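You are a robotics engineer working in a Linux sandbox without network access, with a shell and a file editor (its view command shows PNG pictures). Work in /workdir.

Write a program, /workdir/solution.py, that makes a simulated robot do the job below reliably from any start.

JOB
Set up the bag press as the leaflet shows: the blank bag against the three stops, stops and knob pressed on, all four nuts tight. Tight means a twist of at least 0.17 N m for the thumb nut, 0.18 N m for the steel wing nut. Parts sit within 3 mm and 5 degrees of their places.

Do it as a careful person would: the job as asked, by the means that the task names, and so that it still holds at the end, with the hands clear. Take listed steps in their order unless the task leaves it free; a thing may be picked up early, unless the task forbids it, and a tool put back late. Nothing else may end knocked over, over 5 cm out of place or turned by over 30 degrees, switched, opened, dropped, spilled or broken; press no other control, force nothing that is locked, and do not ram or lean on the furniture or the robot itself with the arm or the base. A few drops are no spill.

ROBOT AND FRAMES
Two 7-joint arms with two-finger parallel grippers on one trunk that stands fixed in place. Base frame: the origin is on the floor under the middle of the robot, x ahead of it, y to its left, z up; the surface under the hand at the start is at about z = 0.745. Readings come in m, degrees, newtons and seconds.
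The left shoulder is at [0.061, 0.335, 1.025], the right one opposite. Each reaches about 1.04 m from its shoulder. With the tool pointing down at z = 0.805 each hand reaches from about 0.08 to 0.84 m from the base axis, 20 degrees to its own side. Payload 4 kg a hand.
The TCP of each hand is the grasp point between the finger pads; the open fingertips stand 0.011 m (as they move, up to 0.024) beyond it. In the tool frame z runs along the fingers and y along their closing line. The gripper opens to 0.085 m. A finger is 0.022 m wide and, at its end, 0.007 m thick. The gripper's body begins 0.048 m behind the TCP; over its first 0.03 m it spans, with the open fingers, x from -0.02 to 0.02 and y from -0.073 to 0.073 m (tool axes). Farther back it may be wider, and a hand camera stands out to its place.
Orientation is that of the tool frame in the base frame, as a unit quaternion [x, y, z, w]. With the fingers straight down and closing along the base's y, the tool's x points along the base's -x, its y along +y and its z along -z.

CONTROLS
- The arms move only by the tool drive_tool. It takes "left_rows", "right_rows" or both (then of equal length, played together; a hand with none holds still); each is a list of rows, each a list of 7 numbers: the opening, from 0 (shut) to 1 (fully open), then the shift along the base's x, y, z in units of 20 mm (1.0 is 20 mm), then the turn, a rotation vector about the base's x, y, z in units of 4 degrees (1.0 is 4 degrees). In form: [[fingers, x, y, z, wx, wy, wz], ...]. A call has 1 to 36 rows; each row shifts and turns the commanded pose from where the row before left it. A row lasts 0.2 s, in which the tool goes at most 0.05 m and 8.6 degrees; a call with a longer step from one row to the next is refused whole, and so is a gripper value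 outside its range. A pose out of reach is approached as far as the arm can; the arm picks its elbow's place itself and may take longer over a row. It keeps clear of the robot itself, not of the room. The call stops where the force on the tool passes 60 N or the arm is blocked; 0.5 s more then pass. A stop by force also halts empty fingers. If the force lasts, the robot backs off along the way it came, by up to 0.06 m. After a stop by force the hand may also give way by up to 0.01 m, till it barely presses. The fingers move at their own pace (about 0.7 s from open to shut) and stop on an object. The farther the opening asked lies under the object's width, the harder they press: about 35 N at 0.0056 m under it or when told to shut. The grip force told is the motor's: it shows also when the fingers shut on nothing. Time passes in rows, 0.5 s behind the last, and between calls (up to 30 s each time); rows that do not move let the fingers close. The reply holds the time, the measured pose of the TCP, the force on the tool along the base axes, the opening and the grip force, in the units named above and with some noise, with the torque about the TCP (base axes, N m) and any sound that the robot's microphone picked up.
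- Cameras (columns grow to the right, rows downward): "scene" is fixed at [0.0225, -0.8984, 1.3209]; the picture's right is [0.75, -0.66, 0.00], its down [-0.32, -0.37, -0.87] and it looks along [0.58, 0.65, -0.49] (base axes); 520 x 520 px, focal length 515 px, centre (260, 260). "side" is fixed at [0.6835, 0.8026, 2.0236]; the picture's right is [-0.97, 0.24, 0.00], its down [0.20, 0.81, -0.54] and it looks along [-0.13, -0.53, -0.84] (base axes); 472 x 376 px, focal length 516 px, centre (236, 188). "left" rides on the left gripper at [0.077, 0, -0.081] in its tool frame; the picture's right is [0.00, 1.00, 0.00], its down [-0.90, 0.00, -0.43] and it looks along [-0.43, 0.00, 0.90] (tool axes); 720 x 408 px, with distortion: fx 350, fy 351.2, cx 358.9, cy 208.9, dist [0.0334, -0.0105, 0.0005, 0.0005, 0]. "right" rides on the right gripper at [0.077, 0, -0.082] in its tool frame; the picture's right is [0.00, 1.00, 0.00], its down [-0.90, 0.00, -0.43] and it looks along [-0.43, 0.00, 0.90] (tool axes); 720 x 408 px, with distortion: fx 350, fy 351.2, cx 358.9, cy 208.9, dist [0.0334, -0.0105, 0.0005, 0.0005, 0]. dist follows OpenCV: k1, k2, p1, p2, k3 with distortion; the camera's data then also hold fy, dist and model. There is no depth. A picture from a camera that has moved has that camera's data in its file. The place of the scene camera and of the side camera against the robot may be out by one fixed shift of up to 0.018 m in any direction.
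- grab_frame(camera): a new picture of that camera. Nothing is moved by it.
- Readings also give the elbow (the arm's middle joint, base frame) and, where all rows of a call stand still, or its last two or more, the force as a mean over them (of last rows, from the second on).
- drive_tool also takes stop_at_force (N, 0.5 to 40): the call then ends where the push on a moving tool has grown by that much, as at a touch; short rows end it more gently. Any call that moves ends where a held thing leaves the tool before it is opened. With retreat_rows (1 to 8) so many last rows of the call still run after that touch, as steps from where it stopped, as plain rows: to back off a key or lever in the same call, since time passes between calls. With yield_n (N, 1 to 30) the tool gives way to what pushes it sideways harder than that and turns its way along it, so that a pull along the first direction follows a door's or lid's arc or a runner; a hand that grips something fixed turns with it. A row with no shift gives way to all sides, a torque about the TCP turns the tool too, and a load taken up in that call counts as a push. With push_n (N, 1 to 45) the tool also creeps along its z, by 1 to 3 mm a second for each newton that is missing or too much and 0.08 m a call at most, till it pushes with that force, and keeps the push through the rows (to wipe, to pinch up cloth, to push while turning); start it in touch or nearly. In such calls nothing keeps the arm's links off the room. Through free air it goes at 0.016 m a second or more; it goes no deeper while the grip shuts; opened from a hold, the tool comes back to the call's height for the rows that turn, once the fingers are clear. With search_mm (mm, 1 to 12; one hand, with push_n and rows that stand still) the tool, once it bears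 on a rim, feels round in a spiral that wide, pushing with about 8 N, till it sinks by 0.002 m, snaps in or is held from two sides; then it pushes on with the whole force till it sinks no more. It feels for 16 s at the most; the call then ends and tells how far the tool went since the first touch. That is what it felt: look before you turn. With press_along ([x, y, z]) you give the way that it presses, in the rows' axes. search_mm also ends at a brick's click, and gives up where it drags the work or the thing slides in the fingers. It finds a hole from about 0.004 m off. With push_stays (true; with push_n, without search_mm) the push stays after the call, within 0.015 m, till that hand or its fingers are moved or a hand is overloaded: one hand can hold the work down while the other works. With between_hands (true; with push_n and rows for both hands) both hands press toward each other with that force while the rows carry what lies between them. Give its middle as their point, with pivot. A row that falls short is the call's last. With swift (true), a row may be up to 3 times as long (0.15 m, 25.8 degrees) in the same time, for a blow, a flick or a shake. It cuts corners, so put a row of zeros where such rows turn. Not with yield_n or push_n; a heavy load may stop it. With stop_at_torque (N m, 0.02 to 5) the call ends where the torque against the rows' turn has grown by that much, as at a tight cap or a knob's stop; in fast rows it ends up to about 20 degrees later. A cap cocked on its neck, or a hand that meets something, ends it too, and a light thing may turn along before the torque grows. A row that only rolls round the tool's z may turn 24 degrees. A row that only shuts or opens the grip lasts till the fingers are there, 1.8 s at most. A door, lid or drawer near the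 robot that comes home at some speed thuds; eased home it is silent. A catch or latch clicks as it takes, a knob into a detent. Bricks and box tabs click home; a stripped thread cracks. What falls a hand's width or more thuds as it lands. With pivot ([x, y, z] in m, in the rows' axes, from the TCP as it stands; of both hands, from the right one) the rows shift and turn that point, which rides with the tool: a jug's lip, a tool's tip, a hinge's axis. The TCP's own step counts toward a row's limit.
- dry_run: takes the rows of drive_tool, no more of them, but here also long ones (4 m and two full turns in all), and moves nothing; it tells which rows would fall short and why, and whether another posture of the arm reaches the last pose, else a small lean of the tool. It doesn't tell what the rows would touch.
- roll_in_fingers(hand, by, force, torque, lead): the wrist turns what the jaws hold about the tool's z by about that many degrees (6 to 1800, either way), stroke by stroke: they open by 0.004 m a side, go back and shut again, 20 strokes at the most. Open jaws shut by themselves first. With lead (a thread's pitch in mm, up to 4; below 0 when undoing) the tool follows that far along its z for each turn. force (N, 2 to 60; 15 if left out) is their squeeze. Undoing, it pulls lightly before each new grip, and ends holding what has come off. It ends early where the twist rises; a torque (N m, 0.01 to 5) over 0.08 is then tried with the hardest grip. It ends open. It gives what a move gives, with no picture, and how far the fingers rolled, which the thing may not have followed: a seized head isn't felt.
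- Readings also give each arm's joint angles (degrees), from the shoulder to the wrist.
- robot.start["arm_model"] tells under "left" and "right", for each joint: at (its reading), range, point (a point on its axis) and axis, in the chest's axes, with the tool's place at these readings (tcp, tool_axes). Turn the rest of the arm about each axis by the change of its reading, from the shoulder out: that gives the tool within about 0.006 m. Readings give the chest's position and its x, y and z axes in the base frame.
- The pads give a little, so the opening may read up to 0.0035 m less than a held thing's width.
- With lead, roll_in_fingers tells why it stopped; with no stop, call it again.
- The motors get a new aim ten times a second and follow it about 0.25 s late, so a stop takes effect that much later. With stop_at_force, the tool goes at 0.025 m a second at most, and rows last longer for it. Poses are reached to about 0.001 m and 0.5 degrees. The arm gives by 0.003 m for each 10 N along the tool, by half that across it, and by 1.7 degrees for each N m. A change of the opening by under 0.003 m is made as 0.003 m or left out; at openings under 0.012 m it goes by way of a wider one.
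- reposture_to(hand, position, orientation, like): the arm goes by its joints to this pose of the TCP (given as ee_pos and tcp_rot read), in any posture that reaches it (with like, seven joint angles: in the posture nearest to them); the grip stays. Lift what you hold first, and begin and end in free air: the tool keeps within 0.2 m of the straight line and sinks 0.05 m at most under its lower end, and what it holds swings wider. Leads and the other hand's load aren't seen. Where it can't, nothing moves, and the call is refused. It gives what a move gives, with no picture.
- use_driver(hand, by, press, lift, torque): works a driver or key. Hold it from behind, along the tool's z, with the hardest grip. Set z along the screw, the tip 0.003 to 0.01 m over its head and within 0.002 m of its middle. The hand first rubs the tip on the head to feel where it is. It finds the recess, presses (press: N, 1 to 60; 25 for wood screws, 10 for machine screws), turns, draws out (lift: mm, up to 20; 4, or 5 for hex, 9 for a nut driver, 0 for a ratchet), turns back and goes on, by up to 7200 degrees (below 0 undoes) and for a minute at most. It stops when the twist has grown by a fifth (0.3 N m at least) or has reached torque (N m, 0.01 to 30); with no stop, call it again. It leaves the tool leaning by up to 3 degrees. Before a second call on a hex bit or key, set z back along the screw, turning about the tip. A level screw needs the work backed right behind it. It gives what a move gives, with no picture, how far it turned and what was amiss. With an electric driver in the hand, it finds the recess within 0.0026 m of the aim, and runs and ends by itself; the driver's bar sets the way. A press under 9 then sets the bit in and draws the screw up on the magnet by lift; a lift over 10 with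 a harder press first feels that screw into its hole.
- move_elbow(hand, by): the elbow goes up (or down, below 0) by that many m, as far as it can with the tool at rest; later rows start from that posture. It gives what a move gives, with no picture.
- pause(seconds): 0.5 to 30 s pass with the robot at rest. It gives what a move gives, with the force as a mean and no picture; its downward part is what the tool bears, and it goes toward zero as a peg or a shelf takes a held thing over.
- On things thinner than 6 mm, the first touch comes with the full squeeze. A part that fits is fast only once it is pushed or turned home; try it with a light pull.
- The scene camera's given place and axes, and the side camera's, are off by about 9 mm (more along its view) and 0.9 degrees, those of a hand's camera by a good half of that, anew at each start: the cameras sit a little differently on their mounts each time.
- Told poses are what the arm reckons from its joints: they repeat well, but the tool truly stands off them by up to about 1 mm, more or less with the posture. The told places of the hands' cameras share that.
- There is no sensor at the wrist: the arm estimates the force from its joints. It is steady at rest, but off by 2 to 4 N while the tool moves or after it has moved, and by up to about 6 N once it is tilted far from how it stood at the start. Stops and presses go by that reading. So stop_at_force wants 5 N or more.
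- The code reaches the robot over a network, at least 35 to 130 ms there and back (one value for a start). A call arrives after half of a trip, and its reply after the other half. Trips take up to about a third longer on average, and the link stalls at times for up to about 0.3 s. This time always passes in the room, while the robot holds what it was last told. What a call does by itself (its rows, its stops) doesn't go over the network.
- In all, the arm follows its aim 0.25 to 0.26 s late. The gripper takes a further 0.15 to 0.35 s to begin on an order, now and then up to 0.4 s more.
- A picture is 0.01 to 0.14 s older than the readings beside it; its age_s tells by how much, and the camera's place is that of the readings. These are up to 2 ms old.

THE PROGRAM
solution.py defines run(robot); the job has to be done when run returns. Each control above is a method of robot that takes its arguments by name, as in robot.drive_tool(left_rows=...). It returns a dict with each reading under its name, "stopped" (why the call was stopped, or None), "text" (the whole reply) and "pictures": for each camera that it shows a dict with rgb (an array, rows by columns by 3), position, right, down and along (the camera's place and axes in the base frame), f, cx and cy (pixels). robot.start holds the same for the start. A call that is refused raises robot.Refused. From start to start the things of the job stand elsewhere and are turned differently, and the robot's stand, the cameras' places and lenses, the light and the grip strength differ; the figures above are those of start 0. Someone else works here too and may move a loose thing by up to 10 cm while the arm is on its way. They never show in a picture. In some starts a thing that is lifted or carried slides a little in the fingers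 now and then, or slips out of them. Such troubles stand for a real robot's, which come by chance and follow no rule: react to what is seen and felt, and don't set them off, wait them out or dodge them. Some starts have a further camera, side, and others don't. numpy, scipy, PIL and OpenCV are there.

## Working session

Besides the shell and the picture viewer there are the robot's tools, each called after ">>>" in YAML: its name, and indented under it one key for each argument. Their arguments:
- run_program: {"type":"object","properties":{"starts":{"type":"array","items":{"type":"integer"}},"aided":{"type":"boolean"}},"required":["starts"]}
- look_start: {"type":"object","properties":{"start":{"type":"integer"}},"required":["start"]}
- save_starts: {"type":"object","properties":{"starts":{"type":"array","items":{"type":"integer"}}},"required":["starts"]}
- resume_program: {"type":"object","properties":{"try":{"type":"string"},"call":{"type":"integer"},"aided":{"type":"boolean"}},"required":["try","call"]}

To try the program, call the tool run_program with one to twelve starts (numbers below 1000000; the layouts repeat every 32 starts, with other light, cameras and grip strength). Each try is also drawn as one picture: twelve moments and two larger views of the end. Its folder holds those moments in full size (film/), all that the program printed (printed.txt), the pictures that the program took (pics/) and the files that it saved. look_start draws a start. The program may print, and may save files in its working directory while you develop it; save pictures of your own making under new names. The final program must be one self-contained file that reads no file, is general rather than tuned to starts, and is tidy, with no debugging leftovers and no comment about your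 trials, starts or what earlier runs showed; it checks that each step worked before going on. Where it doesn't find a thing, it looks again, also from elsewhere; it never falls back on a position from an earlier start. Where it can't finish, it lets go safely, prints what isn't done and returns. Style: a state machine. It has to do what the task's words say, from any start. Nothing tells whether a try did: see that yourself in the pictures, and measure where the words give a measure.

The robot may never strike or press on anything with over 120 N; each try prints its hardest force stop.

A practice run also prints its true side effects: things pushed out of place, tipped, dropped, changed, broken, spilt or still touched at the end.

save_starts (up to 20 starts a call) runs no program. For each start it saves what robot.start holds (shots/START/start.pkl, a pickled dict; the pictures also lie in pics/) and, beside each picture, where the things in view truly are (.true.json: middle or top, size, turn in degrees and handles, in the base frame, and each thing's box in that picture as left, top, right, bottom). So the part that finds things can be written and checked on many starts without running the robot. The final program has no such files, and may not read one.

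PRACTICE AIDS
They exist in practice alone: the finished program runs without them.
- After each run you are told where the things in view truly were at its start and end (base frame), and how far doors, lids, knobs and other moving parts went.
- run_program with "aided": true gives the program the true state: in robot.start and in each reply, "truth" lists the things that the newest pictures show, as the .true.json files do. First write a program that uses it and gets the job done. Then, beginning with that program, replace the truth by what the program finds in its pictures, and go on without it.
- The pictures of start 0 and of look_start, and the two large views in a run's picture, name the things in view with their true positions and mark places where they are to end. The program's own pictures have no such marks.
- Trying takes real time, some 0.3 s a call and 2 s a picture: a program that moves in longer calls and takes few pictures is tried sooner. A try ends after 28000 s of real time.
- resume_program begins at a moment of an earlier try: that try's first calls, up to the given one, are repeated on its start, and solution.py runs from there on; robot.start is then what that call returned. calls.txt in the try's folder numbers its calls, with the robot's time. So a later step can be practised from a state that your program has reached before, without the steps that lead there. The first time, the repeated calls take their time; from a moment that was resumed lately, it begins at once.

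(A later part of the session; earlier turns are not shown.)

```bash
cd /workdir && for s in 376 377 378 395 398 399 407; do echo "== $s"; grep -E "^screw_|strokes|TROUBLE|HEARD|STOPPED|REFUSED|^   plate \[" runs/060_start$s/log.txt | cut -c1-140 | awk '{printf "%s |", $0} END {print ""}' | sed 's/  */ /g' | fold -w 230; grep -E "twist" runs/060_start$s/log.txt | awk '{printf "%s ", $2} END {print ""}'; done; ls runs/060_start376 | grep -v -E "^(v|ck)" ; ls runs/060_start376/film
```

```text
== 376
 plate [0.545 -0.131 0.772] -90.0 hunches ((0.716 white [-540.0 -201.5])) | HEARD heard: snap | HEARD heard: snap | HEARD heard: snap |screw_thumb_nut thumb nut #286 t549 v55 right | strokes right 0 128.1 -11.9 6.0 | plate [1.006 
1.215 -0] 0.044 (1.072) |screw_thumb_nut thumb nut #409 t753 v59 right | strokes right 0 168.2 -151.8 6.1 | plate [0.781 -0.821 0] -0.175 (1.111) |screw_wing_nut wing nut #604 t1161 v83 right | strokes right 0 184.0 -136.0 6.3 | p
late [0.835 -0.052 0] -0.063 (1.079) |screw_wing_nut wing nut #697 t1370 v87 right | strokes right 0 174.5 -145.5 6.2 | STOPPED stopped in row 1 (right hand): the held thing left the tool | STOPPED stopped in row 1 (right hand): t
he held thing left the tool | plate [-0.177 -0.063 0] -0.003 (1.088) | HEARD heard: snap |
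0.01 0.03 -0.01 0.03 -0.02 0.04 0.09 0.04 0.08 0.08 0.02 0.54 0.57 0.02 0.01 0.05 -0.01 0.08 0.02 0.01 0 0.04 0.02 0.03 0.02 0.6 0.38 
== 377
 plate [0.597 0.021 0.772] -90.1 hunches ((0.416 white [222.8 -209.5]) (0.536 white [358.7 231.7]) (0.536 yellow [270.6 -48.9]) (0.511 whi | HEARD heard: snap | HEARD heard: snap | HEARD heard: snap | TROUBLE it is not where it wa
s seen | plate [0.595 0.021 0.772] -90.1 hunches () | plate [0.595 0.021 0.772] -90.1 hunches () | STOPPED stopped in row 7 (right hand): the held thing left the tool | TROUBLE it slipped out of the fingers |screw_thumb_nut thumb 
nut #376 t782 v62 left | strokes left 0 113.4 -6.6 4.3 | plate [1.603 -0.302 0] -0.022 (1.144) |screw_thumb_nut thumb nut #493 t957 v66 right | strokes right 0 179.8 -140.2 5.7 | plate [0.562 -1.334 0] 0.008 (1.05) | STOPPED stopp
ed in row 7 (left hand): the held thing left the tool | TROUBLE it slipped out of the fingers |screw_wing_nut wing nut #741 t1465 v101 right | strokes left 0 138.0 -182.0 6.2 | STOPPED stopped in row 1 (left hand): the held thing 
left the tool | plate [0.478 -0.377 0] -0.018 (1.185) |screw_wing_nut wing nut #861 t1721 v108 right | strokes right 0 185.3 -134.7 3.8 | STOPPED stopped in row 1 (right hand): the held thing left the tool | plate [-1.668 0.528 0]
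 -0.155 (1.041) | HEARD heard: snap |
0.01 0.03 0.03 0.04 -0.01 0.03 0.01 0.03 0.02 0.02 0.01 0.03 0.47 0.58 0.02 0.02 0.03 0.04 0.03 0.02 0.03 0.02 0.02 0.03 0.03 0.16 0.58 0.64 
== 378
 plate [0.546 0.022 0.772] -90.1 hunches ((0.616 white [-536.4 -202.7])) | TROUBLE the arm found no way | HEARD heard: snap | HEARD heard: snap | HEARD heard: snap |screw_thumb_nut thumb nut #319 t642 v59 left | strokes left 0 132
.1 -7.9 5.2 | plate [0.228 0.302 0] 0.002 (1.058) |screw_thumb_nut thumb nut #417 t802 v63 right | strokes right 0 181.3 -138.7 5.9 | plate [-0.064 -1.286 0] -0.071 (1.136) |screw_wing_nut wing nut #612 t1170 v88 right | strokes l
eft 0 136.3 -183.7 6.4 | STOPPED stopped in row 1 (left hand): the held thing left the tool | STOPPED stopped in row 1 (left hand): the held thing left the tool | STOPPED stopped in row 1 (left hand): the held thing left the tool 
| plate [0.922 -0.614 0] -0.022 (1.155) |screw_wing_nut wing nut #747 t1430 v97 right | strokes right 0 187.1 -132.9 6.5 | STOPPED stopped in row 1 (right hand): the held thing left the tool | plate [-1.639 -2.2 0] 0.006 (1.118) |
 HEARD heard: snap | plate [0.756 1.353 0] 0.071 (1.108) |
0.08 0.07 0.02 0.04 -0.02 0.03 0.01 0 0.02 0 -0.03 0.01 0.46 0.56 0.02 0.04 0.01 0.01 0.12 0.02 0 0.02 0.02 0.04 0.01 0.38 0.74 
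== 395
 plate [0.647 -0.08 0.772] -90.0 hunches ((0.712 white [-534.0 -200.0])) | HEARD heard: snap | HEARD heard: snap | HEARD heard: snap | TROUBLE no hand can take the rest | TROUBLE it has been moved | plate [0.178 -0.19 0] -0.16 (1.
069) | TROUBLE the fingers met something on their way down | STOPPED stopped in row 1 (right hand): the held thing left the tool |screw_thumb_nut thumb nut #399 t778 v74 right | strokes right -22 67.8 -12.2 5.1 | plate [0.967 -0.9
83 0.001] -0.2 (1.103) | TROUBLE the fingers met something on their way down |screw_thumb_nut thumb nut #603 t1231 v80 right | strokes right -10 90.9 -69.1 5.9 | plate [-0.063 -0.121 0] 0.299 (1.058) |screw_wing_nut wing nut #825 
t1753 v102 right | strokes right 8 184.0 -136.0 5.6 | TROUBLE the fingers slid off its wings | plate [0.136 0.11 0] -0.063 (1.045) |screw_wing_nut wing nut #896 t1922 v103 right | strokes right 8 184.0 -136.0 0.38 | STOPPED stoppe
d in row 1 (right hand): the held thing left the tool | STOPPED stopped in row 1 (right hand): the held thing left the tool | plate [-0.656 0.962 0] 0.015 (1) |screw_wing_nut wing nut #979 t2088 v112 right | strokes right 2 176.0 
-144.0 6.0 | STOPPED stopped in row 1 (right hand): the held thing left the tool | plate [0.001 0.043 0] 0.005 (0.998) | HEARD heard: snap | TROUBLE the arm found no way |
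0.13 0.01 0.03 0.08 0.03 0.02 0.05 0.04 0.01 0.3 -0.01 0 0.53 0.3 0.01 0.01 0.06 0.16 0.03 -0.05 0.02 0.04 -0.04 0.02 0 0.01 0.64 0.33 
== 398
 plate [0.646 0.07 0.772] -89.9 hunches ((0.657 white [472.6 -139.9]) (0.602 yellow [270.2 -90.1]) (0.917 white [-544.5 -200.0]) (0.214 ye | HEARD heard: snap | HEARD heard: snap | HEARD heard: snap | plate [0.645 0.071 0.772] -89
.9 hunches ((0.257 white [196.9 55.5]) (0.286 white [-134.9 -104.6]) (0.013 white [-459.7 380.4]) (0.208 whi | TROUBLE it does not sit at its place | plate [0.761 -0.289 -0] 0.068 (1.004) |screw_thumb_nut thumb nut #479 t1238 v69 
left | strokes left -10 68.2 -21.8 5.7 | plate [0.588 0.581 -0] -0.347 (1.123) |screw_thumb_nut thumb nut #649 t1654 v73 right | strokes right -16 72.1 -27.9 6.3 | plate [0.786 0.367 0] -0.205 (1.015) |screw_wing_nut wing nut #990
 t2382 v104 left | strokes left 2 143.1 -176.9 6.7 | STOPPED stopped in row 1 (left hand): the held thing left the tool | STOPPED stopped in row 1 (left hand): the held thing left the tool | plate [0.631 -1.249 0] -0.088 (1.126) |
screw_wing_nut wing nut #1091 t2590 v108 right | strokes left 8 135.0 -185.0 7.0 | plate [0.153 0.355 0] 0.015 (1.117) | HEARD heard: snap |
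0.01 0.02 0.03 0.01 0.02 0.02 0.03 0.03 0.03 0.02 0 0.02 0.5 0.53 0 0.03 0.01 0.02 0 -0.02 0.02 0.03 0.06 0 -0.02 -0.06 0.39 0.33 
== 399
 plate [0.647 -0.029 0.772] -90.0 hunches ((0.623 white [-542.5 -201.0])) | HEARD heard: snap | HEARD heard: snap | HEARD heard: snap | TROUBLE it has been moved |screw_thumb_nut thumb nut #354 t688 v66 left | strokes left -16 40.
7 -29.3 4.7 | plate [-0.158 0.433 0] -0.045 (1.113) |screw_thumb_nut thumb nut #566 t1123 v70 right | strokes right -10 84.9 -55.1 5.9 | plate [1.326 -0.188 0] 0.07 (1.106) |screw_wing_nut wing nut #809 t1680 v97 right | strokes l
eft 8 135.7 -184.3 5.8 | STOPPED stopped in row 1 (left hand): the held thing left the tool | STOPPED stopped in row 1 (left hand): the held thing left the tool | plate [0.627 0.801 0] 0.016 (1.034) |screw_wing_nut wing nut #953 t
2005 v106 right | strokes right 4 179.9 -140.1 6.4 | STOPPED stopped in row 1 (right hand): the held thing left the tool | plate [-0.451 0.127 0] 0.02 (1.057) | HEARD heard: snap |
0 -0.01 0.02 0.03 0.04 0.05 0.01 0 0.03 0.05 0.01 0.02 0.11 0.47 0.67 0.03 -0.03 0.02 0.01 0 0.02 0.04 0.02 0.01 0.02 0 0.48 0.52 
== 407
 plate [0.644 -0.129 0.772] -90.0 hunches ((0.834 black [438.0 -186.6]) (0.612 white [-541.5 -203.0]) (0.908 black [-201.0 -201.5]) (0.302 | HEARD heard: snap | HEARD heard: snap | HEARD heard: snap | TROUBLE no hand can take the 
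hinge block | TROUBLE it does not sit at its place | plate [0.542 5.6 0.001] 1.359 (1.106) |screw_thumb_nut thumb nut #347 t678 v64 right | strokes right -16 65.3 -14.7 5.7 | plate [-0.723 0.695 -0] 0.056 (1.106) |screw_thumb_nut 
thumb nut #532 t1116 v68 right | strokes right -10 87.7 -72.3 5.8 | plate [0.443 0.468 0] -0.067 (1.125) |screw_wing_nut wing nut #787 t1701 v95 right | strokes right 6 181.4 -138.6 6.7 | STOPPED stopped in row 1 (right hand): the
 held thing left the tool | STOPPED stopped in row 1 (right hand): the held thing left the tool | plate [0.79 0.973 -0] 0.028 (1.065) |screw_wing_nut wing nut #905 t1941 v102 right | strokes right 0 172.9 -147.1 6.4 | STOPPED stop
ped in row 1 (right hand): the held thing left the tool | plate [-0.05 0.22 0] 0.007 (1.069) | HEARD heard: snap |
0.02 0.03 0.01 0 0.01 0.02 0.01 0.02 0.02 0.02 0 0.03 0.54 0.41 0.03 0.01 -0.05 0.01 0 0.03 0.02 -0.01 0.03 0.04 0.03 0.01 0.35 0.56 
calls.txt
film
film.png
log.txt
pics
printed.txt
solution.py
00_0s.png
01_45s.png
02_130s.png
03_184s.png
04_272s.png
05_376s.png
06_593s.png
07_824s.png
08_1014s.png
09_1186s.png
10_1460s.png
11_1650s.png
```

View /workdir/runs/060_start395/film.png

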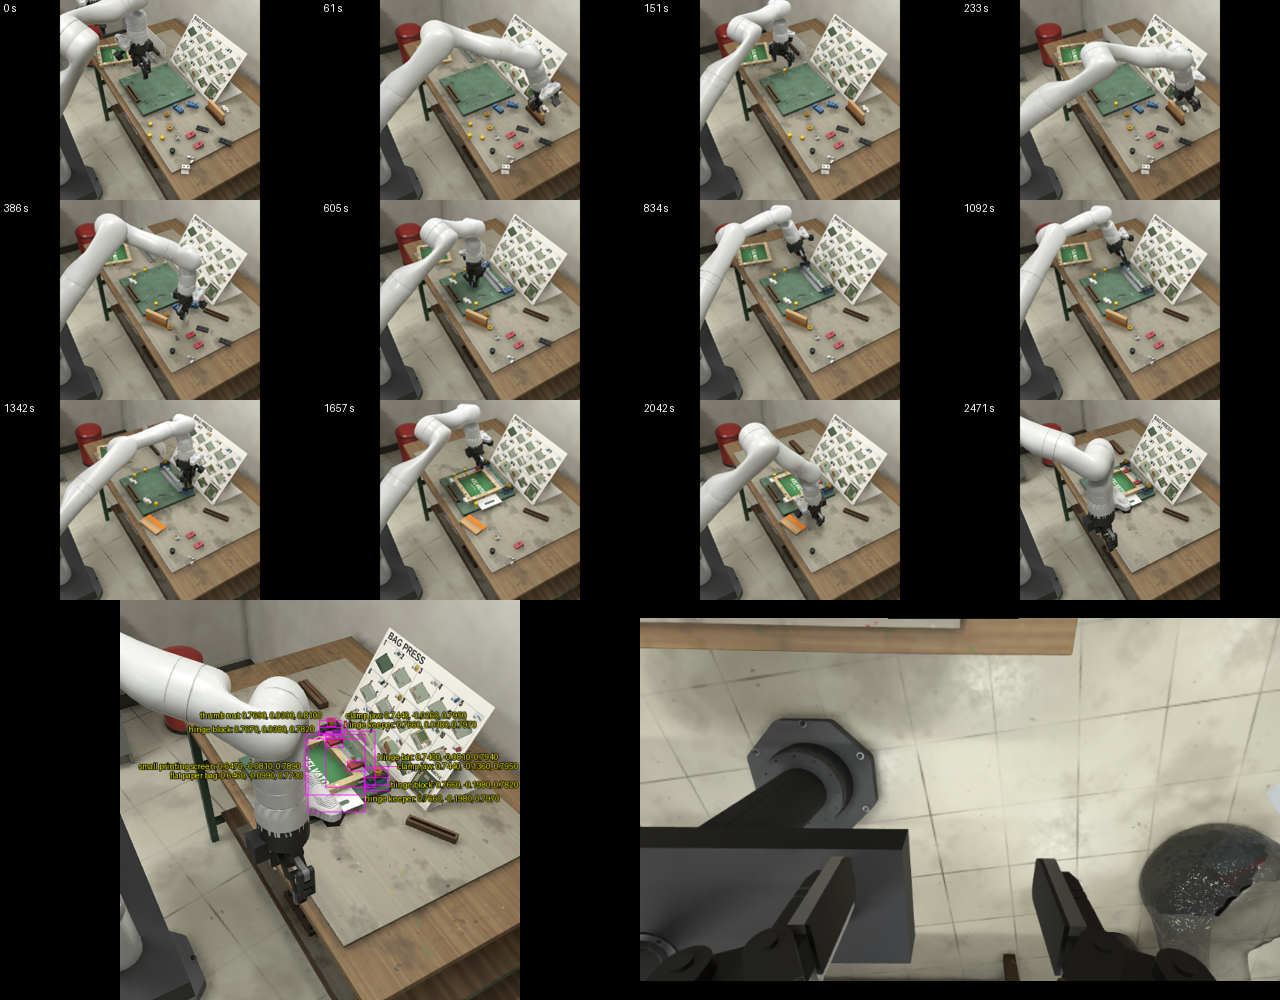

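```bash
cd /workdir && awk '/^screw_wing_nut wing nut #825/,/^choose knob/' runs/060_start395/log.txt | cut -c1-200 | grep -v "^   stroke [3-9]" | head -120
```

```text
screw_wing_nut wing nut #825 t1753 v102 right
   strokes right 8 184.0 -136.0 5.6
   move_elbow 0.016
      twist 0.13
      twist 0.01
      twist 0.03
      twist 0.08
      twist 0.03
   stroke 2.9 94.0 -121.0 0.337 20.3 [-0.9 1.1 2.2] [-0.1 0.07 0.01] 
      twist 0.02
   stroke 2.4 94.0 -121.0 0.249 20.3 [-1.1 0.7 0.1] [-0.2 -0.08 -0.01] 
      twist 0.05
   stroke 1.898 94.0 51.9 0.951 17.7 [-0.8 0.9 1.6] [-0.26 -0.08 0.21] stopped in row 6 (right hand): the torque grew by the amount
      on 0.26 17.7 0.408
      on 0.17 17.7 0.535
      on 0.09 18.1 0.412
      on 0.06 17.7 0.327
      on 0.09 18.1 0.281
      twist 0.04
   stroke 1.826 67.9 -121.0 0.189 17.3 [-0.6 0.5 1.1] [-0.24 0.11 0.21] 
      twist 0.01
   stroke 1.387 90.0 -121.0 0.114 17.3 [0.8 1.9 0.7] [-0.17 0.17 0.18] 
      twist 0.3
   stroke 0.887 90.0 -121.0 0.597 17.3 [-1.5 0.3 0.4] [0.04 -0.12 0.04] 
      twist -0.01
   TROUBLE the fingers slid off its wings
recover wing nut #885 t1910 v102 right
choose wing nut #887 t1912 v102 right
track_plate wing nut #887 t1912 v102 right
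   plate [0.136 0.11 0] -0.063 (1.045)
choose wing nut #891 t1916 v102 right
inspect wing nut #891 t1916 v102 right
   move_elbow 0.014
   in place [0.309 -0.638 0.379] [0.208 -0.83 86.8] 0.721 0.618
fasten wing nut #896 t1922 v103 right
screw_wing_nut wing nut #896 t1922 v103 right
   strokes right 8 184.0 -136.0 0.38
   move_elbow 0.012
   stroke 0.38 86.7 -121.0 0.355 17.7 [1.4 -0.9 1.6] [0.16 0.35 0.09] 
      twist 0
   stroke -0.11 90.0 -30.6 0.585 20.3 [1 1.4 0] [-0.31 0.03 0.09] stopped in row 16 (right hand): the torque grew by the amoun
      on -0.06 17.3 0.056
      on 0.02 18.1 0.431
      on 0.03 17.3 0.352
      on 0.41 17.3 0.249
   STOPPED stopped in row 1 (right hand): the held thing left the tool
      on 0.45 18.4 0.921
      twist 0.53
   stroke -0.399 166.2 123.8 3.0 17.3 [-1.4 3.5 0.6] [-0.32 0.21 0.19] stopped in row 7 (right hand): the torque grew by the amount
   STOPPED stopped in row 1 (right hand): the held thing left the tool
      on 0.15 19.6 1.415
      on 0.44 19.2 1.274
      twist 0.3
choose wing nut #920 t1983 v103 right
track_plate wing nut #920 t1983 v103 right
   move_elbow 0.022
   plate [-0.656 0.962 0] 0.015 (1)
choose wing nut #925 t1988 v103 right
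inspect wing nut #925 t1988 v103 right
   inspect wing nut ([0.027 -3.7 0.857] [0.574 -0.541 0.761] -97.1 90.0 1.025)
plan wing nut #929 t2000 v104 right
   transfer right ROUGH 2.2 w 23.3 pick [0.563 -0.538 0.78] -90.0 [0 -0 0] put [0.622 -0.33 0.78] -90.0 [0 -0 0]
grasp wing nut #929 t2000 v104 right
   pregrasp [0.173 -0.118 -0] [0 -0 0.599] (80.3 123.9) 0.633
   gripped 0.022 0.023 [-0.274 -0.533 -0.001]
carry wing nut #935 t2011 v105 right
set_down wing nut #937 t2013 v105 right
   set down [0.222 0.69 2.3] None
choose wing nut #941 t2019 v105 right
inspect wing nut #941 t2019 v105 right
   inspect wing nut ([-1.373 1.171 -2.3] [0.632 -0.329 0.761] 89.4 90.0 0.983)
plan wing nut #946 t2030 v106 right
   transfer right STAGE 7.6 w 38.1 pick [0.618 -0.329 0.777] 179.4 [-0.097 -10.0 0] put [0.621 -0.342 0.774] 89.4 [64.0 -0.621 0]
grasp wing nut #946 t2030 v106 right
   move_elbow 0.033
   pregrasp [-0.141 -0.576 -0] [0 -0 -0.329] (93.1 161.3) 0.567
   gripped 0.038 0.038 [-0.09 -0.108 0.955]
carry wing nut #953 t2045 v107 right
   move_elbow 0.027
   held ([-0.33 0.013 0] [-0 0.002 0]) ([-1.8 0.026 1.737] [-0.001 0.429 0.002]) (0.625 0.66)
set_down wing nut #956 t2052 v108 right
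   set down [-0.361 0.321 0.379] None
choose wing nut #960 t2057 v108 right
inspect wing nut #960 t2057 v108 right
   move_elbow 0.026
   inspect wing nut ([1.235 -3.1 -2.0] [0.622 -0.33 0.754] 160.1 0 1.201)
plan wing nut #965 t2066 v109 right
   transfer right final 0.995 w 15.0 pick [0.62 -0.329 0.784] -19.9 [-1.702 -4.7 0] put [0.749 -0.135 0.833] -0.143 [-0.012 -5.0 0]
grasp wing nut #965 t2066 v109 right
   pregrasp [0.009 0.308 0] [-0 -0 -0.121] (89.4 125.0) 0.698
   gripped 0.015 0.015 [-0.248 0.448 -0.031]
carry wing nut #971 t2075 v110 right
   held ([-0.513 0.003 -0] [0 0.002 0]) ([-1.081 0.001 0.781] [-0 0.296 0.001]) (0.626 0.652)
   base [0.315 -0.765 0] 0.982
seat wing nut #973 t2077 v112 right
   seat [0.699 0.382 12.2] [-0.105 0.184 -0.091] [-0.5 1 1.5] stopped in row 8 (right hand): the force on the to
   seat [-1.401 -1.418 6.0] [0.347 -0.847 0.043] [1.3 2.6 1.1] stopped in row 2 (right hand): it sank and bears a
fasten wing nut #979 t2088 v112 right
screw_wing_nut wing nut #979 t2088 v112 right
   strokes right 2 176.0 -144.0 6.0
      twist 0.01
      twist 0.01
      twist 0.06
      twist 0.16
      twist 0.03
      twist -0.05
      twist 0.02
   stroke 2.7 86.0 -129.0 0.171 20.3 [-2.0 1.1 0.3] [-0.22 0.24 0.22] 
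      twist 0.04
   stroke 2.2 86.0 -129.0 0.202 17.3 [1.1 1.6 -0.5] [-0.08 -0.14 0.03] 
      twist -0.04
   stroke 1.704 82.0 -129.0 0.171 17.7 [0.4 1.1 -0.2] [0 0.11 0.11] 
      twist 0.02
   stroke 1.204 82.0 -129.0 0.169 17.3 [-1.5 0.4 0.4] [-0.26 0.02 -0.01] 
      twist 0
   stroke 0.704 82.0 -129.0 0.257 17.3 [-0.4 0.5 0.1] [-0.44 0.15 -0.04] 
      twist 0.01
   stroke 0.204 82.0 -50.1 0.205 14.1 [-1 1.7 0.7] [-0.23 0.03 0.36] stopped in row 18 (right hand): the torque grew by the amoun
   STOPPED stopped in row 1 (right hand): the held thing left the tool
      on 0.15 18.8 0.668
```

```bash
cd /workdir && awk '/^screw_wing_nut wing nut #612/,/^choose/' runs/060_start378/log.txt | cut -c1-200 | tail -32; grep -n "left the tool" runs/060_start378/calls.txt | head -3 | cut -c1-400; sed -n '655,672p' runs/060_start378/calls.txt | cut -c1-200
```

```text
   stroke 4.6 46.3 -168.7 0.247 20.3 [-2.8 1.3 -0.4] [-0.16 -0.04 0] 
      twist -0.02
   stroke 4.1 46.3 -168.7 0.467 20.8 [-0.3 0.2 -0.9] [-0.07 -0.2 -0.18] 
      twist 0.03
   stroke 3.6 46.3 -168.7 0.445 19.5 [-0.9 1.5 -0.7] [-0.34 -0.35 -0.01] 
      twist 0.01
   stroke 3.1 46.3 -168.7 0.508 20.0 [-2.0 0.8 -0.4] [-0.14 -0.3 -0.08] 
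      twist 0
   stroke 2.6 46.3 -168.7 0.445 20.0 [-3.0 0.7 -0.2] [-0.14 -0.34 -0.02] 
      twist 0.02
   stroke 2.1 46.3 -168.7 0.472 17.2 [-0.5 2.5 -1] [-0.13 -0.11 -0.04] 
      twist 0
   stroke 1.543 42.3 -168.7 0.345 17.7 [-2.0 0.9 0] [-0.21 -0.09 -0.21] 
      twist -0.03
   stroke 1.043 42.3 -168.7 0.508 17.9 [-0.6 2.6 -1.2] [-0.37 -0.13 -0.06] 
      twist 0.01
   stroke 0.543 42.3 -38.9 0.256 14.3 [-0.1 0 -1.4] [0 -0.18 0.34] stopped in row 11 (left hand): the torque grew by the amount
   STOPPED stopped in row 1 (left hand): the held thing left the tool
      on 0.06 17.2 0.355
      on -0.01 17.7 0.453
      on 0.31 16.9 0.568
   STOPPED stopped in row 1 (left hand): the held thing left the tool
      on 0.19 18.7 0.352
      on 0.5 18.7 0.354
      twist 0.46
   stroke 0.361 -23.2 -57.2 0.437 17.2 [-1 -0.5 -0.3] [-0.16 -0.08 0.27] stopped in row 6 (left hand): the torque grew by the amount 
   STOPPED stopped in row 1 (left hand): the held thing left the tool
      on -0.25 17.7 0.5
      on -0.09 17.7 0.263
      on 0.44 14.3 0.435
      twist 0.56
choose wing nut #691 t1342 v88 left
655 1270.4 s drive_tool
656 1271.7 s drive_tool
657 1275.4 s drive_tool
658 1276.7 s drive_tool
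659 1277.5 s drive_tool
660 1281.1 s drive_tool
661 1282.4 s drive_tool
662 1288.4 s drive_tool
663 1289.7 s drive_tool
664 1290.5 s drive_tool
665 1294.5 s drive_tool
666 1295.8 s drive_tool
667 1301.8 s drive_tool
668 1303.1 s drive_tool
669 1303.9 s drive_tool
670 1308.0 s drive_tool
671 1309.1 s drive_tool
672 1315.0 s drive_tool
```

```bash
cd /workdir && cat > tmp/ends.py <<'EOF'
import sys,glob,cv2,numpy as np,os
ims=[]
for d in sorted(glob.glob(f'runs/{sys.argv[1]}_start*')):
    fs=sorted(f for f in glob.glob(d+'/pics/*.png')+glob.glob(d+'/pics/*.jpg') if 'left' in f or 'right' in f)
    fs.sort(key=lambda f:int(os.path.basename(f).split('_')[0]))
    im=cv2.imread(fs[-2])[:, 60:660]; im=np.ascontiguousarray(im); cv2.putText(im,d[-8:],(5,20),0,0.7,(255,0,255),2); ims.append(im)
while len(ims)%3: ims.append(ims[0]*0)
cv2.imwrite('tmp/a.png',np.vstack([np.hstack(ims[i:i+3]) for i in range(0,len(ims),3)]))
EOF
./py tmp/ends.py 060; ls runs/060_start376/pics | tail -5; ls runs/060_start376/pics | wc -l; df -h /workdir | tail -1
```

```text
889_right.png
891_right.json
891_right.png
893_right.json
893_right.png
298
/dev/vda        252G   11G   71G  14% /
```

View /workdir/tmp/a.png

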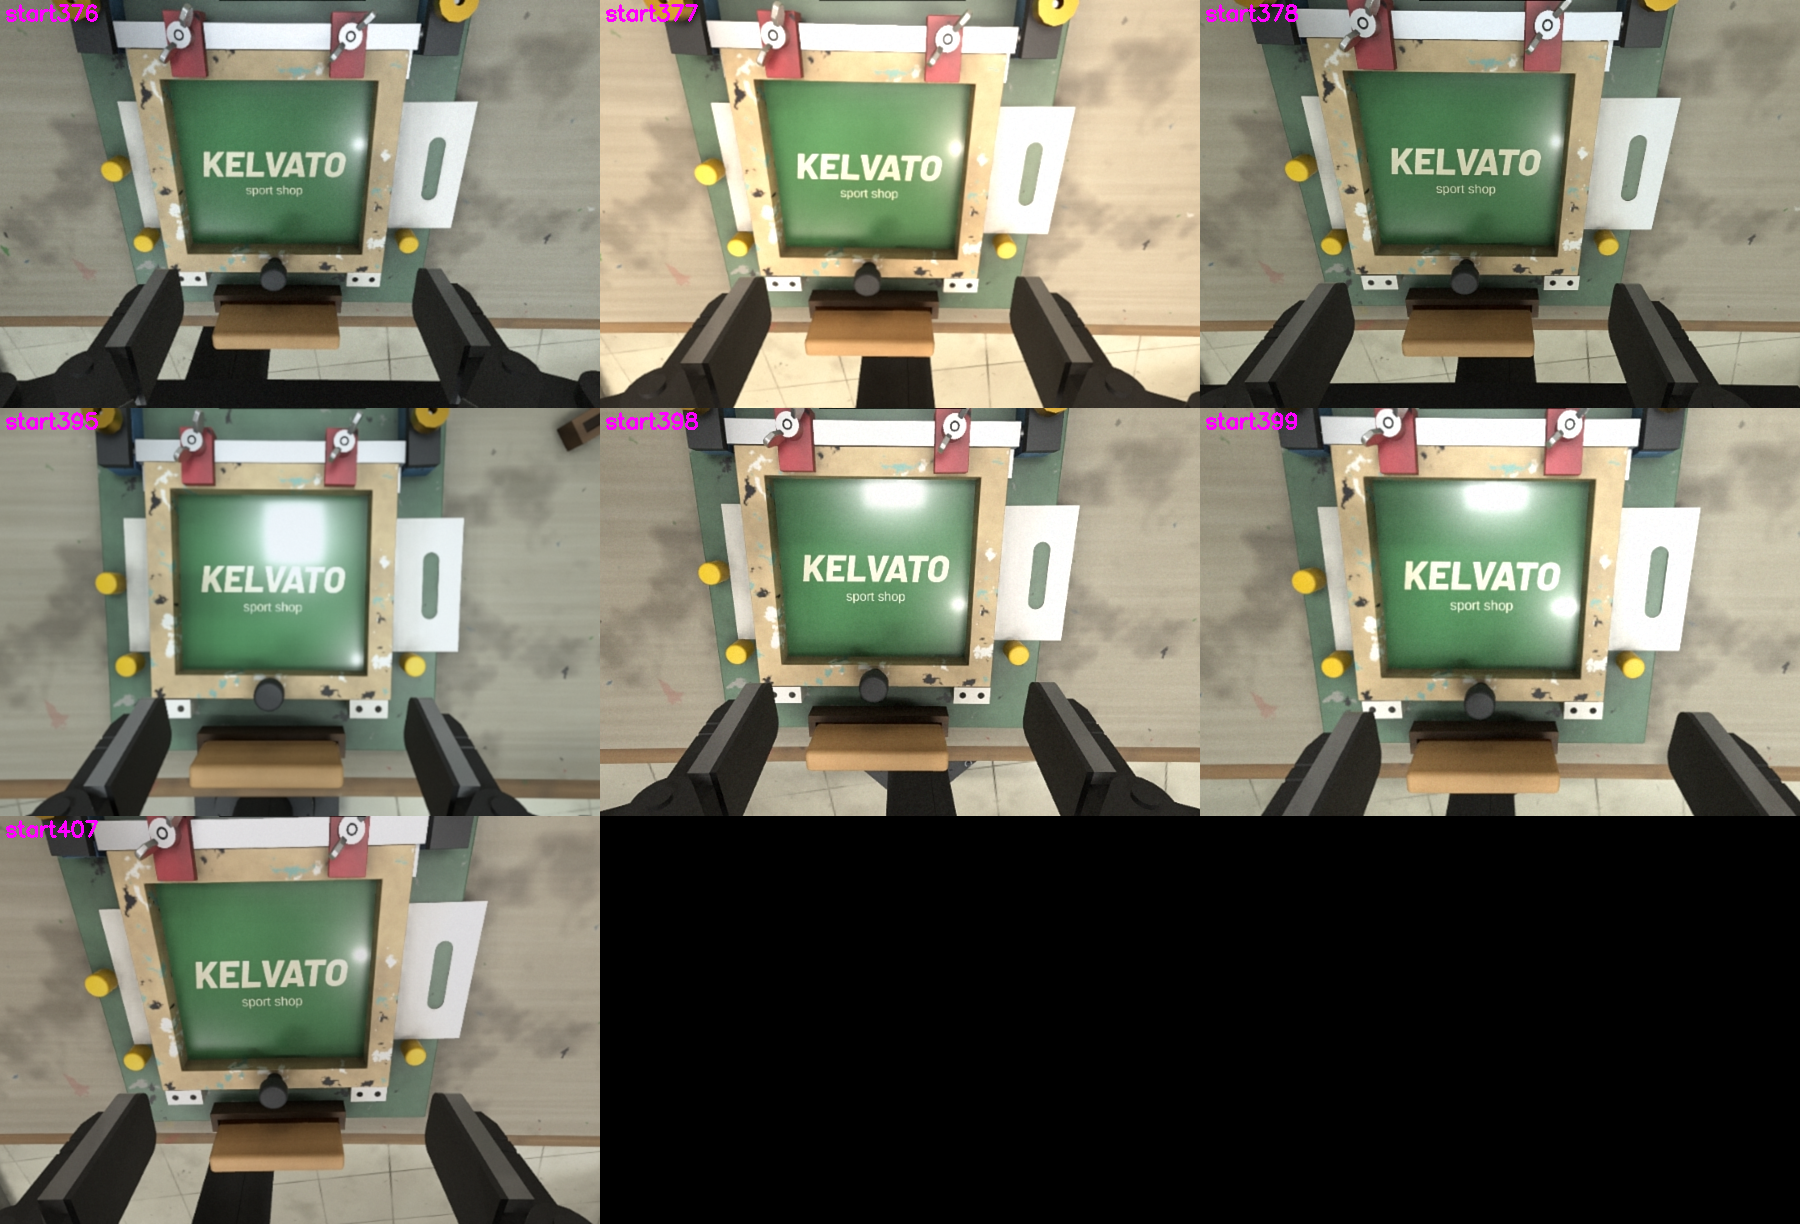

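```bash
cd /workdir; grep -n -B22 -A26 "TROUBLE it does not sit" runs/060_start407/log.txt | cut -c1-210
```

```text
230-choose keeper #293 t579 v53 right
231-inspect keeper #293 t579 v53 right
232-   inspect keeper ([0.041 -0.48 -0.697] [0.741 -0.561 0.754] 36.4 0 1.285)
233-plan keeper #297 t585 v54 right
234-   transfer right final 3.5 w 56.0 pick [0.742 -0.564 0.778] 36.4 [3.0 -4.0 0] put [0.764 -0.247 0.817] -90.0 [-5.0 -0.001 0]
235-grasp keeper #297 t585 v54 right
236-   pregrasp [0.468 -0.121 0.001] [-0 0 0.003] (173.9 186.9) 0.916
237-   gripped 0.056 0.056 [-0.21 0.133 0.654]
238-carry keeper #303 t593 v55 right
239-   held ([1.878 0.017 0.001] [0.001 -0.009 -0.001]) ([1.369 0.013 0.722] [0.009 -1.659 -0.012]) (0.77 0.852)
240-   base [-0.45 0.931 0] 0.82
241-seat keeper #305 t598 v57 right
242-   seat [1.407 0.152 14.0] [-0.016 -0.173 -0.242] [2.4 -1.5 0.8] stopped in row 8 (right hand): the force on the to
243-   TEXT (the right tool went since the first touch: [0.0009, 0.0001, -0.0005])
244-   seat [2.3 0.052 1.665] [0.551 1.505 -0.802] [2.7 -1.1 0.4] 
245-   TEXT (the right tool went since the first touch: [0.0024, 0.0058, -0.0022])
246-   seat [4.6 6.1 -0.535] [-0.181 0.88 1.578] [2.2 1.8 3.3] 
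247-   MISS [-1.71 -3.1 -0.797] [-0.334 0.308 -0.254] [-0.3 -0.2 0.3] 
248-fasten keeper #314 t638 v57 right
249-check keeper #314 t638 v57 right
250-   MISS [-1.516 -3.1 -0.889] [-0.624 0.432 -0.314] [-0.7 -1.3 -0.8] 
251-   in place [2.9 -0.264 0.488] [0.109 0.513 1.557] 0.215 0.79
252:   TROUBLE it does not sit at its place
253-recover keeper #318 t642 v58 right
254-choose keeper #318 t642 v58 right
255-track_plate keeper #318 t642 v58 right
256-   plate [0.542 5.6 0.001] 1.359 (1.106)
257-choose keeper #322 t646 v58 right
258-inspect keeper #322 t646 v58 right
259-   in place [-0.805 -0.426 0.48] [3.1 0.196 0.519] 0.708 0.96
260-fasten keeper #326 t650 v59 right
261-check keeper #326 t650 v59 right
262-   in place [-0.846 -0.419 1.3] [2.9 -0.682 0.162] 0.718 0.923
263-choose thumb nut #330 t654 v60 right
264-inspect thumb nut #330 t654 v60 right
265-   inspect thumb nut ([-0.375 0.024 0.799] [0.565 -0.345 0.754] 1.789 0 1.235)
266-plan thumb nut #334 t658 v61 right
267-   transfer right final 1.812 w 23.4 pick [0.563 -0.341 0.783] -58.2 [-12.7 -7.9 0] put [0.76 -0.006 0.831] 31.4 [7.8 -12.8 0]
268-grasp thumb nut #334 t658 v61 right
269-   pregrasp [0.012 0.059 -0] [-0 -0 -0.033] (78.1 100.2) 0.757
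270-   gripped 0.022 0.023 [0.083 -0.077 -0.099]
271-carry thumb nut #340 t667 v62 right
272-   held ([1.502 0.002 0.001] [0 -0 -0]) ([1.401 0.002 0.228] [0 0.414 -0]) (0.675 0.683)
273-   base [0.3 -0.45 0] 0.997
274-seat thumb nut #342 t671 v64 right
275-   seat [0.723 1.173 5.7] [0.152 -0.241 0.017] [1.9 0.9 2.2] stopped in row 8 (right hand): the force on the to
276-fasten thumb nut #347 t678 v64 right
277-screw_thumb_nut thumb nut #347 t678 v64 right
278-   strokes right -16 65.3 -14.7 5.7
```

```bash
cd /workdir && grep -n -B24 -A16 "TROUBLE it does not sit" runs/060_start398/log.txt | cut -c1-210; grep -n -B10 -A12 "TROUBLE the arm found no way" runs/060_start395/log.txt runs/060_start378/log.txt | cut -d/ -f3- | cut -c1-260
```

```text
252-   transfer left final 6.5 w 16.0 pick [0.742 0.39 0.787] 92.2 [-14.5 -16.5 0] put [0.748 0.077 0.807] 90.1 [-15.0 -0.02 0]
253-grasp hinge bar #342 t948 v43 left
254-   pregrasp [-1.026 -1.183 0.001] [-0 0.001 -0.057] (305.6 391.0) 0.776
255-   gripped 0.016 0.016 [0.499 -4.0 6.5]
256-carry hinge bar #348 t962 v44 left
257-   held ([-0.368 -0.002 -0] [-0 -0.004 -0]) ([-2.5 0.055 -6.1] [0.023 0.333 0.1]) (0.271 0.634)
258-   base [-0.861 2.6 0] 0.641
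259-seat hinge bar #350 t966 v46 left
260-   lead [0.449 -0.179 -0.576] [0.4 -0.3 -3.4]
261-   lead [-0.051 -0.179 -1.276] [-0.1 -0.5 -2.7]
262-   MISS [-0.344 -3.4 -0.276] [-0.371 0.043 0.141] [-0.2 -5.3 -3.4] 
263-   lead [-0.344 -3.4 -0.276] [-0.2 -5.3 -3.4]
264-   lead [-0.148 -3.1 -0.653] [-1.5 -3.8 -1.3]
265-   lead [0.049 -1.153 0.047] [-1.3 -3.2 -0.2]
266-   seat [0.249 -1.353 4.5] [0.139 -0.041 0.153] [-0.4 -2.1 -1.6] stopped in row 9 (left hand): the force on the too
267-   TEXT (the left tool went since the first touch: [-0.0006, 0.0008, -0.0014])
268-   seat [-0.651 -0.653 3.4] [-0.927 0.081 0.463] [0.4 -0.2 3.4] 
269-   TEXT (the left tool went since the first touch: [0.0019, 0.0008, -0.0012])
270-   seat [-0.451 0.147 2.6] [-1.089 0.97 0.997] [0.5 -2.0 3.7] 
271-   MISS [-2.7 0.493 -1.294] [0.336 0.244 0.535] [-0.1 -1.2 -0.8] 
272-fasten hinge bar #364 t1017 v46 left
273-check hinge bar #364 t1017 v46 left
274-   MISS [-3.2 -0.439 -2.8] [0.031 0.192 0.269] [0.2 -1.2 -0.3] 
275-   in place [-1.267 -0.022 3.8] [3.0 -0.809 1.024] 0.828 0.818
276:   TROUBLE it does not sit at its place
277-recover hinge bar #368 t1020 v47 left
278-choose hinge bar #368 t1020 v47 left
279-track_plate hinge bar #368 t1020 v47 left
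280-   plate [0.761 -0.289 -0] 0.068 (1.004)
281-choose hinge bar #372 t1024 v47 left
282-inspect hinge bar #372 t1024 v47 left
283-   in place [-2.6 -0.002 4.8] [3.4 -0.505 1.128] 0.834 0.812
284-   inspect hinge bar ([-2.2 0.263 2.0] [0.738 0.075 0.777] -88.7 3.5 1.159)
285-plan hinge bar #376 t1029 v49 left
286-   transfer left final 2.7 w 16.0 pick [0.745 0.078 0.807] -88.8 [-11.5 -0.849 0] put [0.748 0.078 0.802] -89.9 [-15.0 -0.038 0]
287-grasp hinge bar #376 t1029 v49 left
288-   pregrasp [1.979 -0.498 -0.001] [-0 -0.001 -0.147] (182.2 236.0) 0.762
289-   gripped 0.016 0.016 [-0.198 -0.335 -0.12]
290-carry hinge bar #382 t1058 v50 left
291-   held ([0.199 0.044 0] [-0.002 0.002 0.007]) ([0.433 0.043 1.049] [-0.009 1.57 0.03]) (0.683 0.755)
292-   base [0.915 -1.696 0] 0.946
log.txt-678-   inspect squeegee ([-3.0 -2.6 -5.7] [0.573 0.214 0.804] -5.1 90.0 0.901)
log.txt-679-plan squeegee #1109 t2387 v122 left
log.txt-680-   transfer left final 7.5 w 17.2 pick [0.574 0.285 0.809] -90.1 [-75.0 0.47 0] put [0.51 -0.083 0.843] -90.1 [15.0 -0.036 0]
log.txt-681-grasp squeegee #1109 t2387 v122 left
log.txt-682-   go failed False None [0.004 0.084 -0.089] [7.2 35.3 -11.6 79.4 7.3 66.0 -20.0]
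log.txt-683-   reposture_to None
log.txt-684-   go failed False None [0.153 -0.05 -0.271] [-9.2 6.8 -9.6 86.6 1.4 86.6 -0.5]
log.txt-685-   reposture_to None
log.txt-686-   go failed False None [0.153 -0.05 -0.271] [-9.4 6.9 -9.5 86.5 0.9 86.9 -0.1]
log.txt-687-   reposture_to None
log.txt:688:   TROUBLE the arm found no way
log.txt-689-recover squeegee #1115 t2404 v122 left
log.txt-690-choose squeegee #1115 t2404 v122 left
log.txt-691-inspect squeegee #1115 t2404 v122 left
log.txt-692-   inspect squeegee ([0.082 -0.181 0.001] [0.573 0.214 0.804] -3.5 90.0 0.902)
log.txt-693-plan squeegee #1119 t2410 v123 left
log.txt-694-   transfer left final 7.9 w 17.2 pick [0.574 0.279 0.85] 89.4 [-70.0 0.926 0] put [0.51 -0.034 0.837] -90.1 [-20.0 0.048 0]
log.txt-695-grasp squeegee #1119 t2410 v123 left
log.txt-696-   pregrasp [0.874 -0.39 0] [-0 -0.003 -0.115] (50.7 68.9) 0.705
log.txt-697-   gripped 0.018 0.017 [-0.09 0.229 -0.343]
log.txt-698-carry squeegee #1125 t2432 v124 left
log.txt-699-   move_elbow 0.018
log.txt-700-   held ([-0.434 -0.002 -0] [-0 0.002 0]) ([-4.7 -0.003 -2.2] [-0.002 1.912 0.003]) (0.576 0.721)
--
log.txt-38-carry stop #48 t131 v3 right
log.txt-39-   held ([0.513 0.001 -0] [-0 0.001 0]) ([0.229 0.004 0.042] [-0 6.9 0]) (0.553 0.663)
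log.txt-40-   base [-0.615 -2.3 0] 0.973
log.txt-41-seat stop #50 t135 v5 right
log.txt-42-   go failed False None [0.044 0.025 -0.008] [40.7 57.2 -12.8 55.9 11.5 67.9 -22.3]
log.txt-43-   reposture_to None
log.txt-44-   go failed False None [0.128 0.491 -0.296] [-5.7 6.7 -5.4 86.6 0.6 86.8 0.3]
log.txt-45-   reposture_to None
log.txt-46-   go failed False None [0.128 0.491 -0.295] [-5.7 6.7 -5.4 86.8 0.6 86.7 0.3]
log.txt-47-   reposture_to None
log.txt:48:   TROUBLE the arm found no way
log.txt-49-recover stop #56 t145 v5 right
log.txt-50-set_down stop #57 t147 v5 right
log.txt-51-   set down [-0.703 -0.608 0.855] None
log.txt-52-choose stop #61 t155 v5 right
log.txt-53-inspect stop #61 t155 v5 right
log.txt-54-   inspect stop ([-0.3 0.03 0.265] [0.409 -0.257 0.754] 5.4 0 1.136)
log.txt-55-plan stop #65 t160 v6 right
log.txt-56-   transfer right final 0.237 w 18.0 pick [0.409 -0.257 0.783] -69.6 [0 -0 0] put [0.546 0.155 0.801] 104.9 [0 -0 0]
log.txt-57-grasp stop #65 t160 v6 right
log.txt-58-   pregrasp [0.419 -0.06 -0] [-0 -0 0.018] (59.6 78.8) 0.728
log.txt-59-   gripped 0.018 0.018 [0.083 0.238 -0.546]
log.txt-60-carry stop #71 t169 v7 right
```

```bash
cd /workdir && cat rv.py | head -60; sed -n 28,42p runs/060_start378/log.txt | cut -c1-220; ls runs/060_start378/ck_00[0-6]*
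```

```text
"""reload a dev run: job at a checkpoint, views at calls"""
import sys,os,glob,json,pickle,re
import lib; from lib import *
from dev import montage
_KINDS={k.name:k for k in list(vars(lib).values()) if isinstance(k,Kind)}
_CLS={c.__name__:c for c in (Pose,Thing,World,Arm,Step,Transfer)}
def _unpack(o,memo):
    if isinstance(o,tuple) and o and isinstance(o[0],str) and o[0]=='@kind': return _KINDS[o[1]]
    if isinstance(o,dict) and '@cls' in o:
        if id(o) not in memo:
            x=memo[id(o)]=object.__new__(_CLS[o['@cls']]); vars(x).update({k:_unpack(v,memo) for k,v in o.items() if k!='@cls'})
            if isinstance(x,Thing): x.shape=x.kind.shape
        return memo[id(o)]
    if isinstance(o,(list,tuple)): return type(o)(_unpack(v,memo) for v in o)
    return o
def R(run): return run if '/' in run else '/workdir/runs/'+run
def job(run,call):
    name,d=pickle.load(open(f'{R(run)}/ck_{call:04d}.pkl','rb')); memo={}
    j=object.__new__(Job); vars(j).update({k:_unpack(v,memo) for k,v in d.items()}); j.name=name
    for a in j.arms: a.easy_spot=0.75*a.shoulder+0.45*X
    vars(j).setdefault('obstacle',None)
    for t in memo.values():
        if isinstance(t,Thing) and 'base' not in vars(t): t.base=j.world.plate if t.seated or t.kind is PINS else None
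    return j
def cks(run): return [int(f[-8:-4]) for f in sorted(glob.glob(R(run)+'/ck_*.pkl'))]
import functools
@functools.cache
def _map(run):
    calls=[int(l.split()[0]) for l in open(R(run)+'/calls.txt') if 'grab_frame' in l]
    fs=sorted(glob.glob(R(run)+'/pics/*.png'),key=lambda f:int(os.path.basename(f).split('_')[0]))
    fs=[f for f in fs if not os.path.basename(f).startswith('000_')]
    return dict(zip(calls[len(calls)-len(fs):],fs))
def pics(run,lo=0,hi=10**6):
    return [(n,f[:-4].split('_')[-1]) for n,f in _map(run).items() if lo<n<=hi and f[:-4].split('_')[-1] in('left','right')]
def picture(run,n,cam):
    f=_map(run)[n][:-4]; p=json.load(open(f+'.json')); p['rgb']=cv2.imread(f+'.png')[:,:,::-1].copy(); return p
def view(j,run,n,cam,opening=None):
    a=[a for a in j.arms if a.side==cam][0]; return a.view(picture(run,n,cam),opening)
def states(run):
    out=[]
    for l in open(R(run)+'/log.txt'):
        m=re.match(r'(\w+) (.*?) ?#(\d+) t(\d+) v(\d+)',l)
        if m: out.append((m[1],m[2],int(m[3])))
    return out
def draw(view,pairs,s=400,pad=12,gain=1.0,dots=True):
    uv=view.project(pairs[0][1](pairs[0][0].corners)); lo=np.maximum(uv.min(0)-pad,0).astype(int); hi=np.minimum(uv.max(0)+pad,view.size).astype(int)
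    if (hi<=lo+2).any(): return np.zeros((10,10,3),np.uint8)
    if s>20: s=s/max(hi-lo)
    im=cv2.resize(cv2.convertScaleAbs(view.rgb[lo[1]:hi[1],lo[0]:hi[0],::-1],alpha=gain),None,fx=s,fy=s,interpolation=cv2.INTER_CUBIC)
    for (sh,po),c in zip(pairs*dots,[(255,0,255),(0,255,255),(0,0,255)]*9):
        for p in shown_edges(view,sh,po)[2]: cv2.circle(im,tuple(np.round(((p-lo+0.5)*s-0.5)*8).astype(int)),8,c,-1,cv2.LINE_AA,3)
    return im
def save(ims,cols,scale=1): montage(ims,cols,'/workdir/tmp/a.png',scale)
np.set_printoptions(precision=2,suppress=True,linewidth=200)
def tune(build,th,insts,passes=3,fixed=(),rng=(1.2,0.6,0.3)):
    """insts: (views,pose,slack,axes)"""
    th=dict(th)
    for it in range(passes):
        sh=build(**th)
        insts=[(V,fit(V,sh,p,sl,(6,4,3,2,2) if it==0 else (3,2,2),ax),sl,ax) for V,p,sl,ax in insts]
      wing nut [340.1 -79.0 -5.8] 89.8 0.594 1.183
   plate [0.546 0.022 0.772] -90.1 hunches ((0.616 white [-536.4 -202.7]))
choose stop #37 t78 v1 right
inspect stop #37 t78 v1 right
   inspect stop ([-0.084 0.187 0.28] [0.374 -0.181 0.754] 2.3 0 1.213)
plan stop #42 t118 v2 right
   transfer right final 0.273 w 18.0 pick [0.374 -0.181 0.783] -57.7 [0 0 -0] put [0.547 0.157 0.801] 29.9 [0 -0 0]
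grasp stop #42 t118 v2 right
   pregrasp [0.214 -0.38 -0] [0 0 0.054] (62.7 78.8) 0.766
   gripped 0.018 0.018 [-0.688 -0.248 -0.444]
carry stop #48 t131 v3 right
   held ([0.513 0.001 -0] [-0 0.001 0]) ([0.229 0.004 0.042] [-0 6.9 0]) (0.553 0.663)
   base [-0.615 -2.3 0] 0.973
seat stop #50 t135 v5 right
   go failed False None [0.044 0.025 -0.008] [40.7 57.2 -12.8 55.9 11.5 67.9 -22.3]
runs/060_start378/ck_0037.pkl
runs/060_start378/ck_0048.pkl
runs/060_start378/ck_0050.pkl
runs/060_start378/ck_0061.pkl
```

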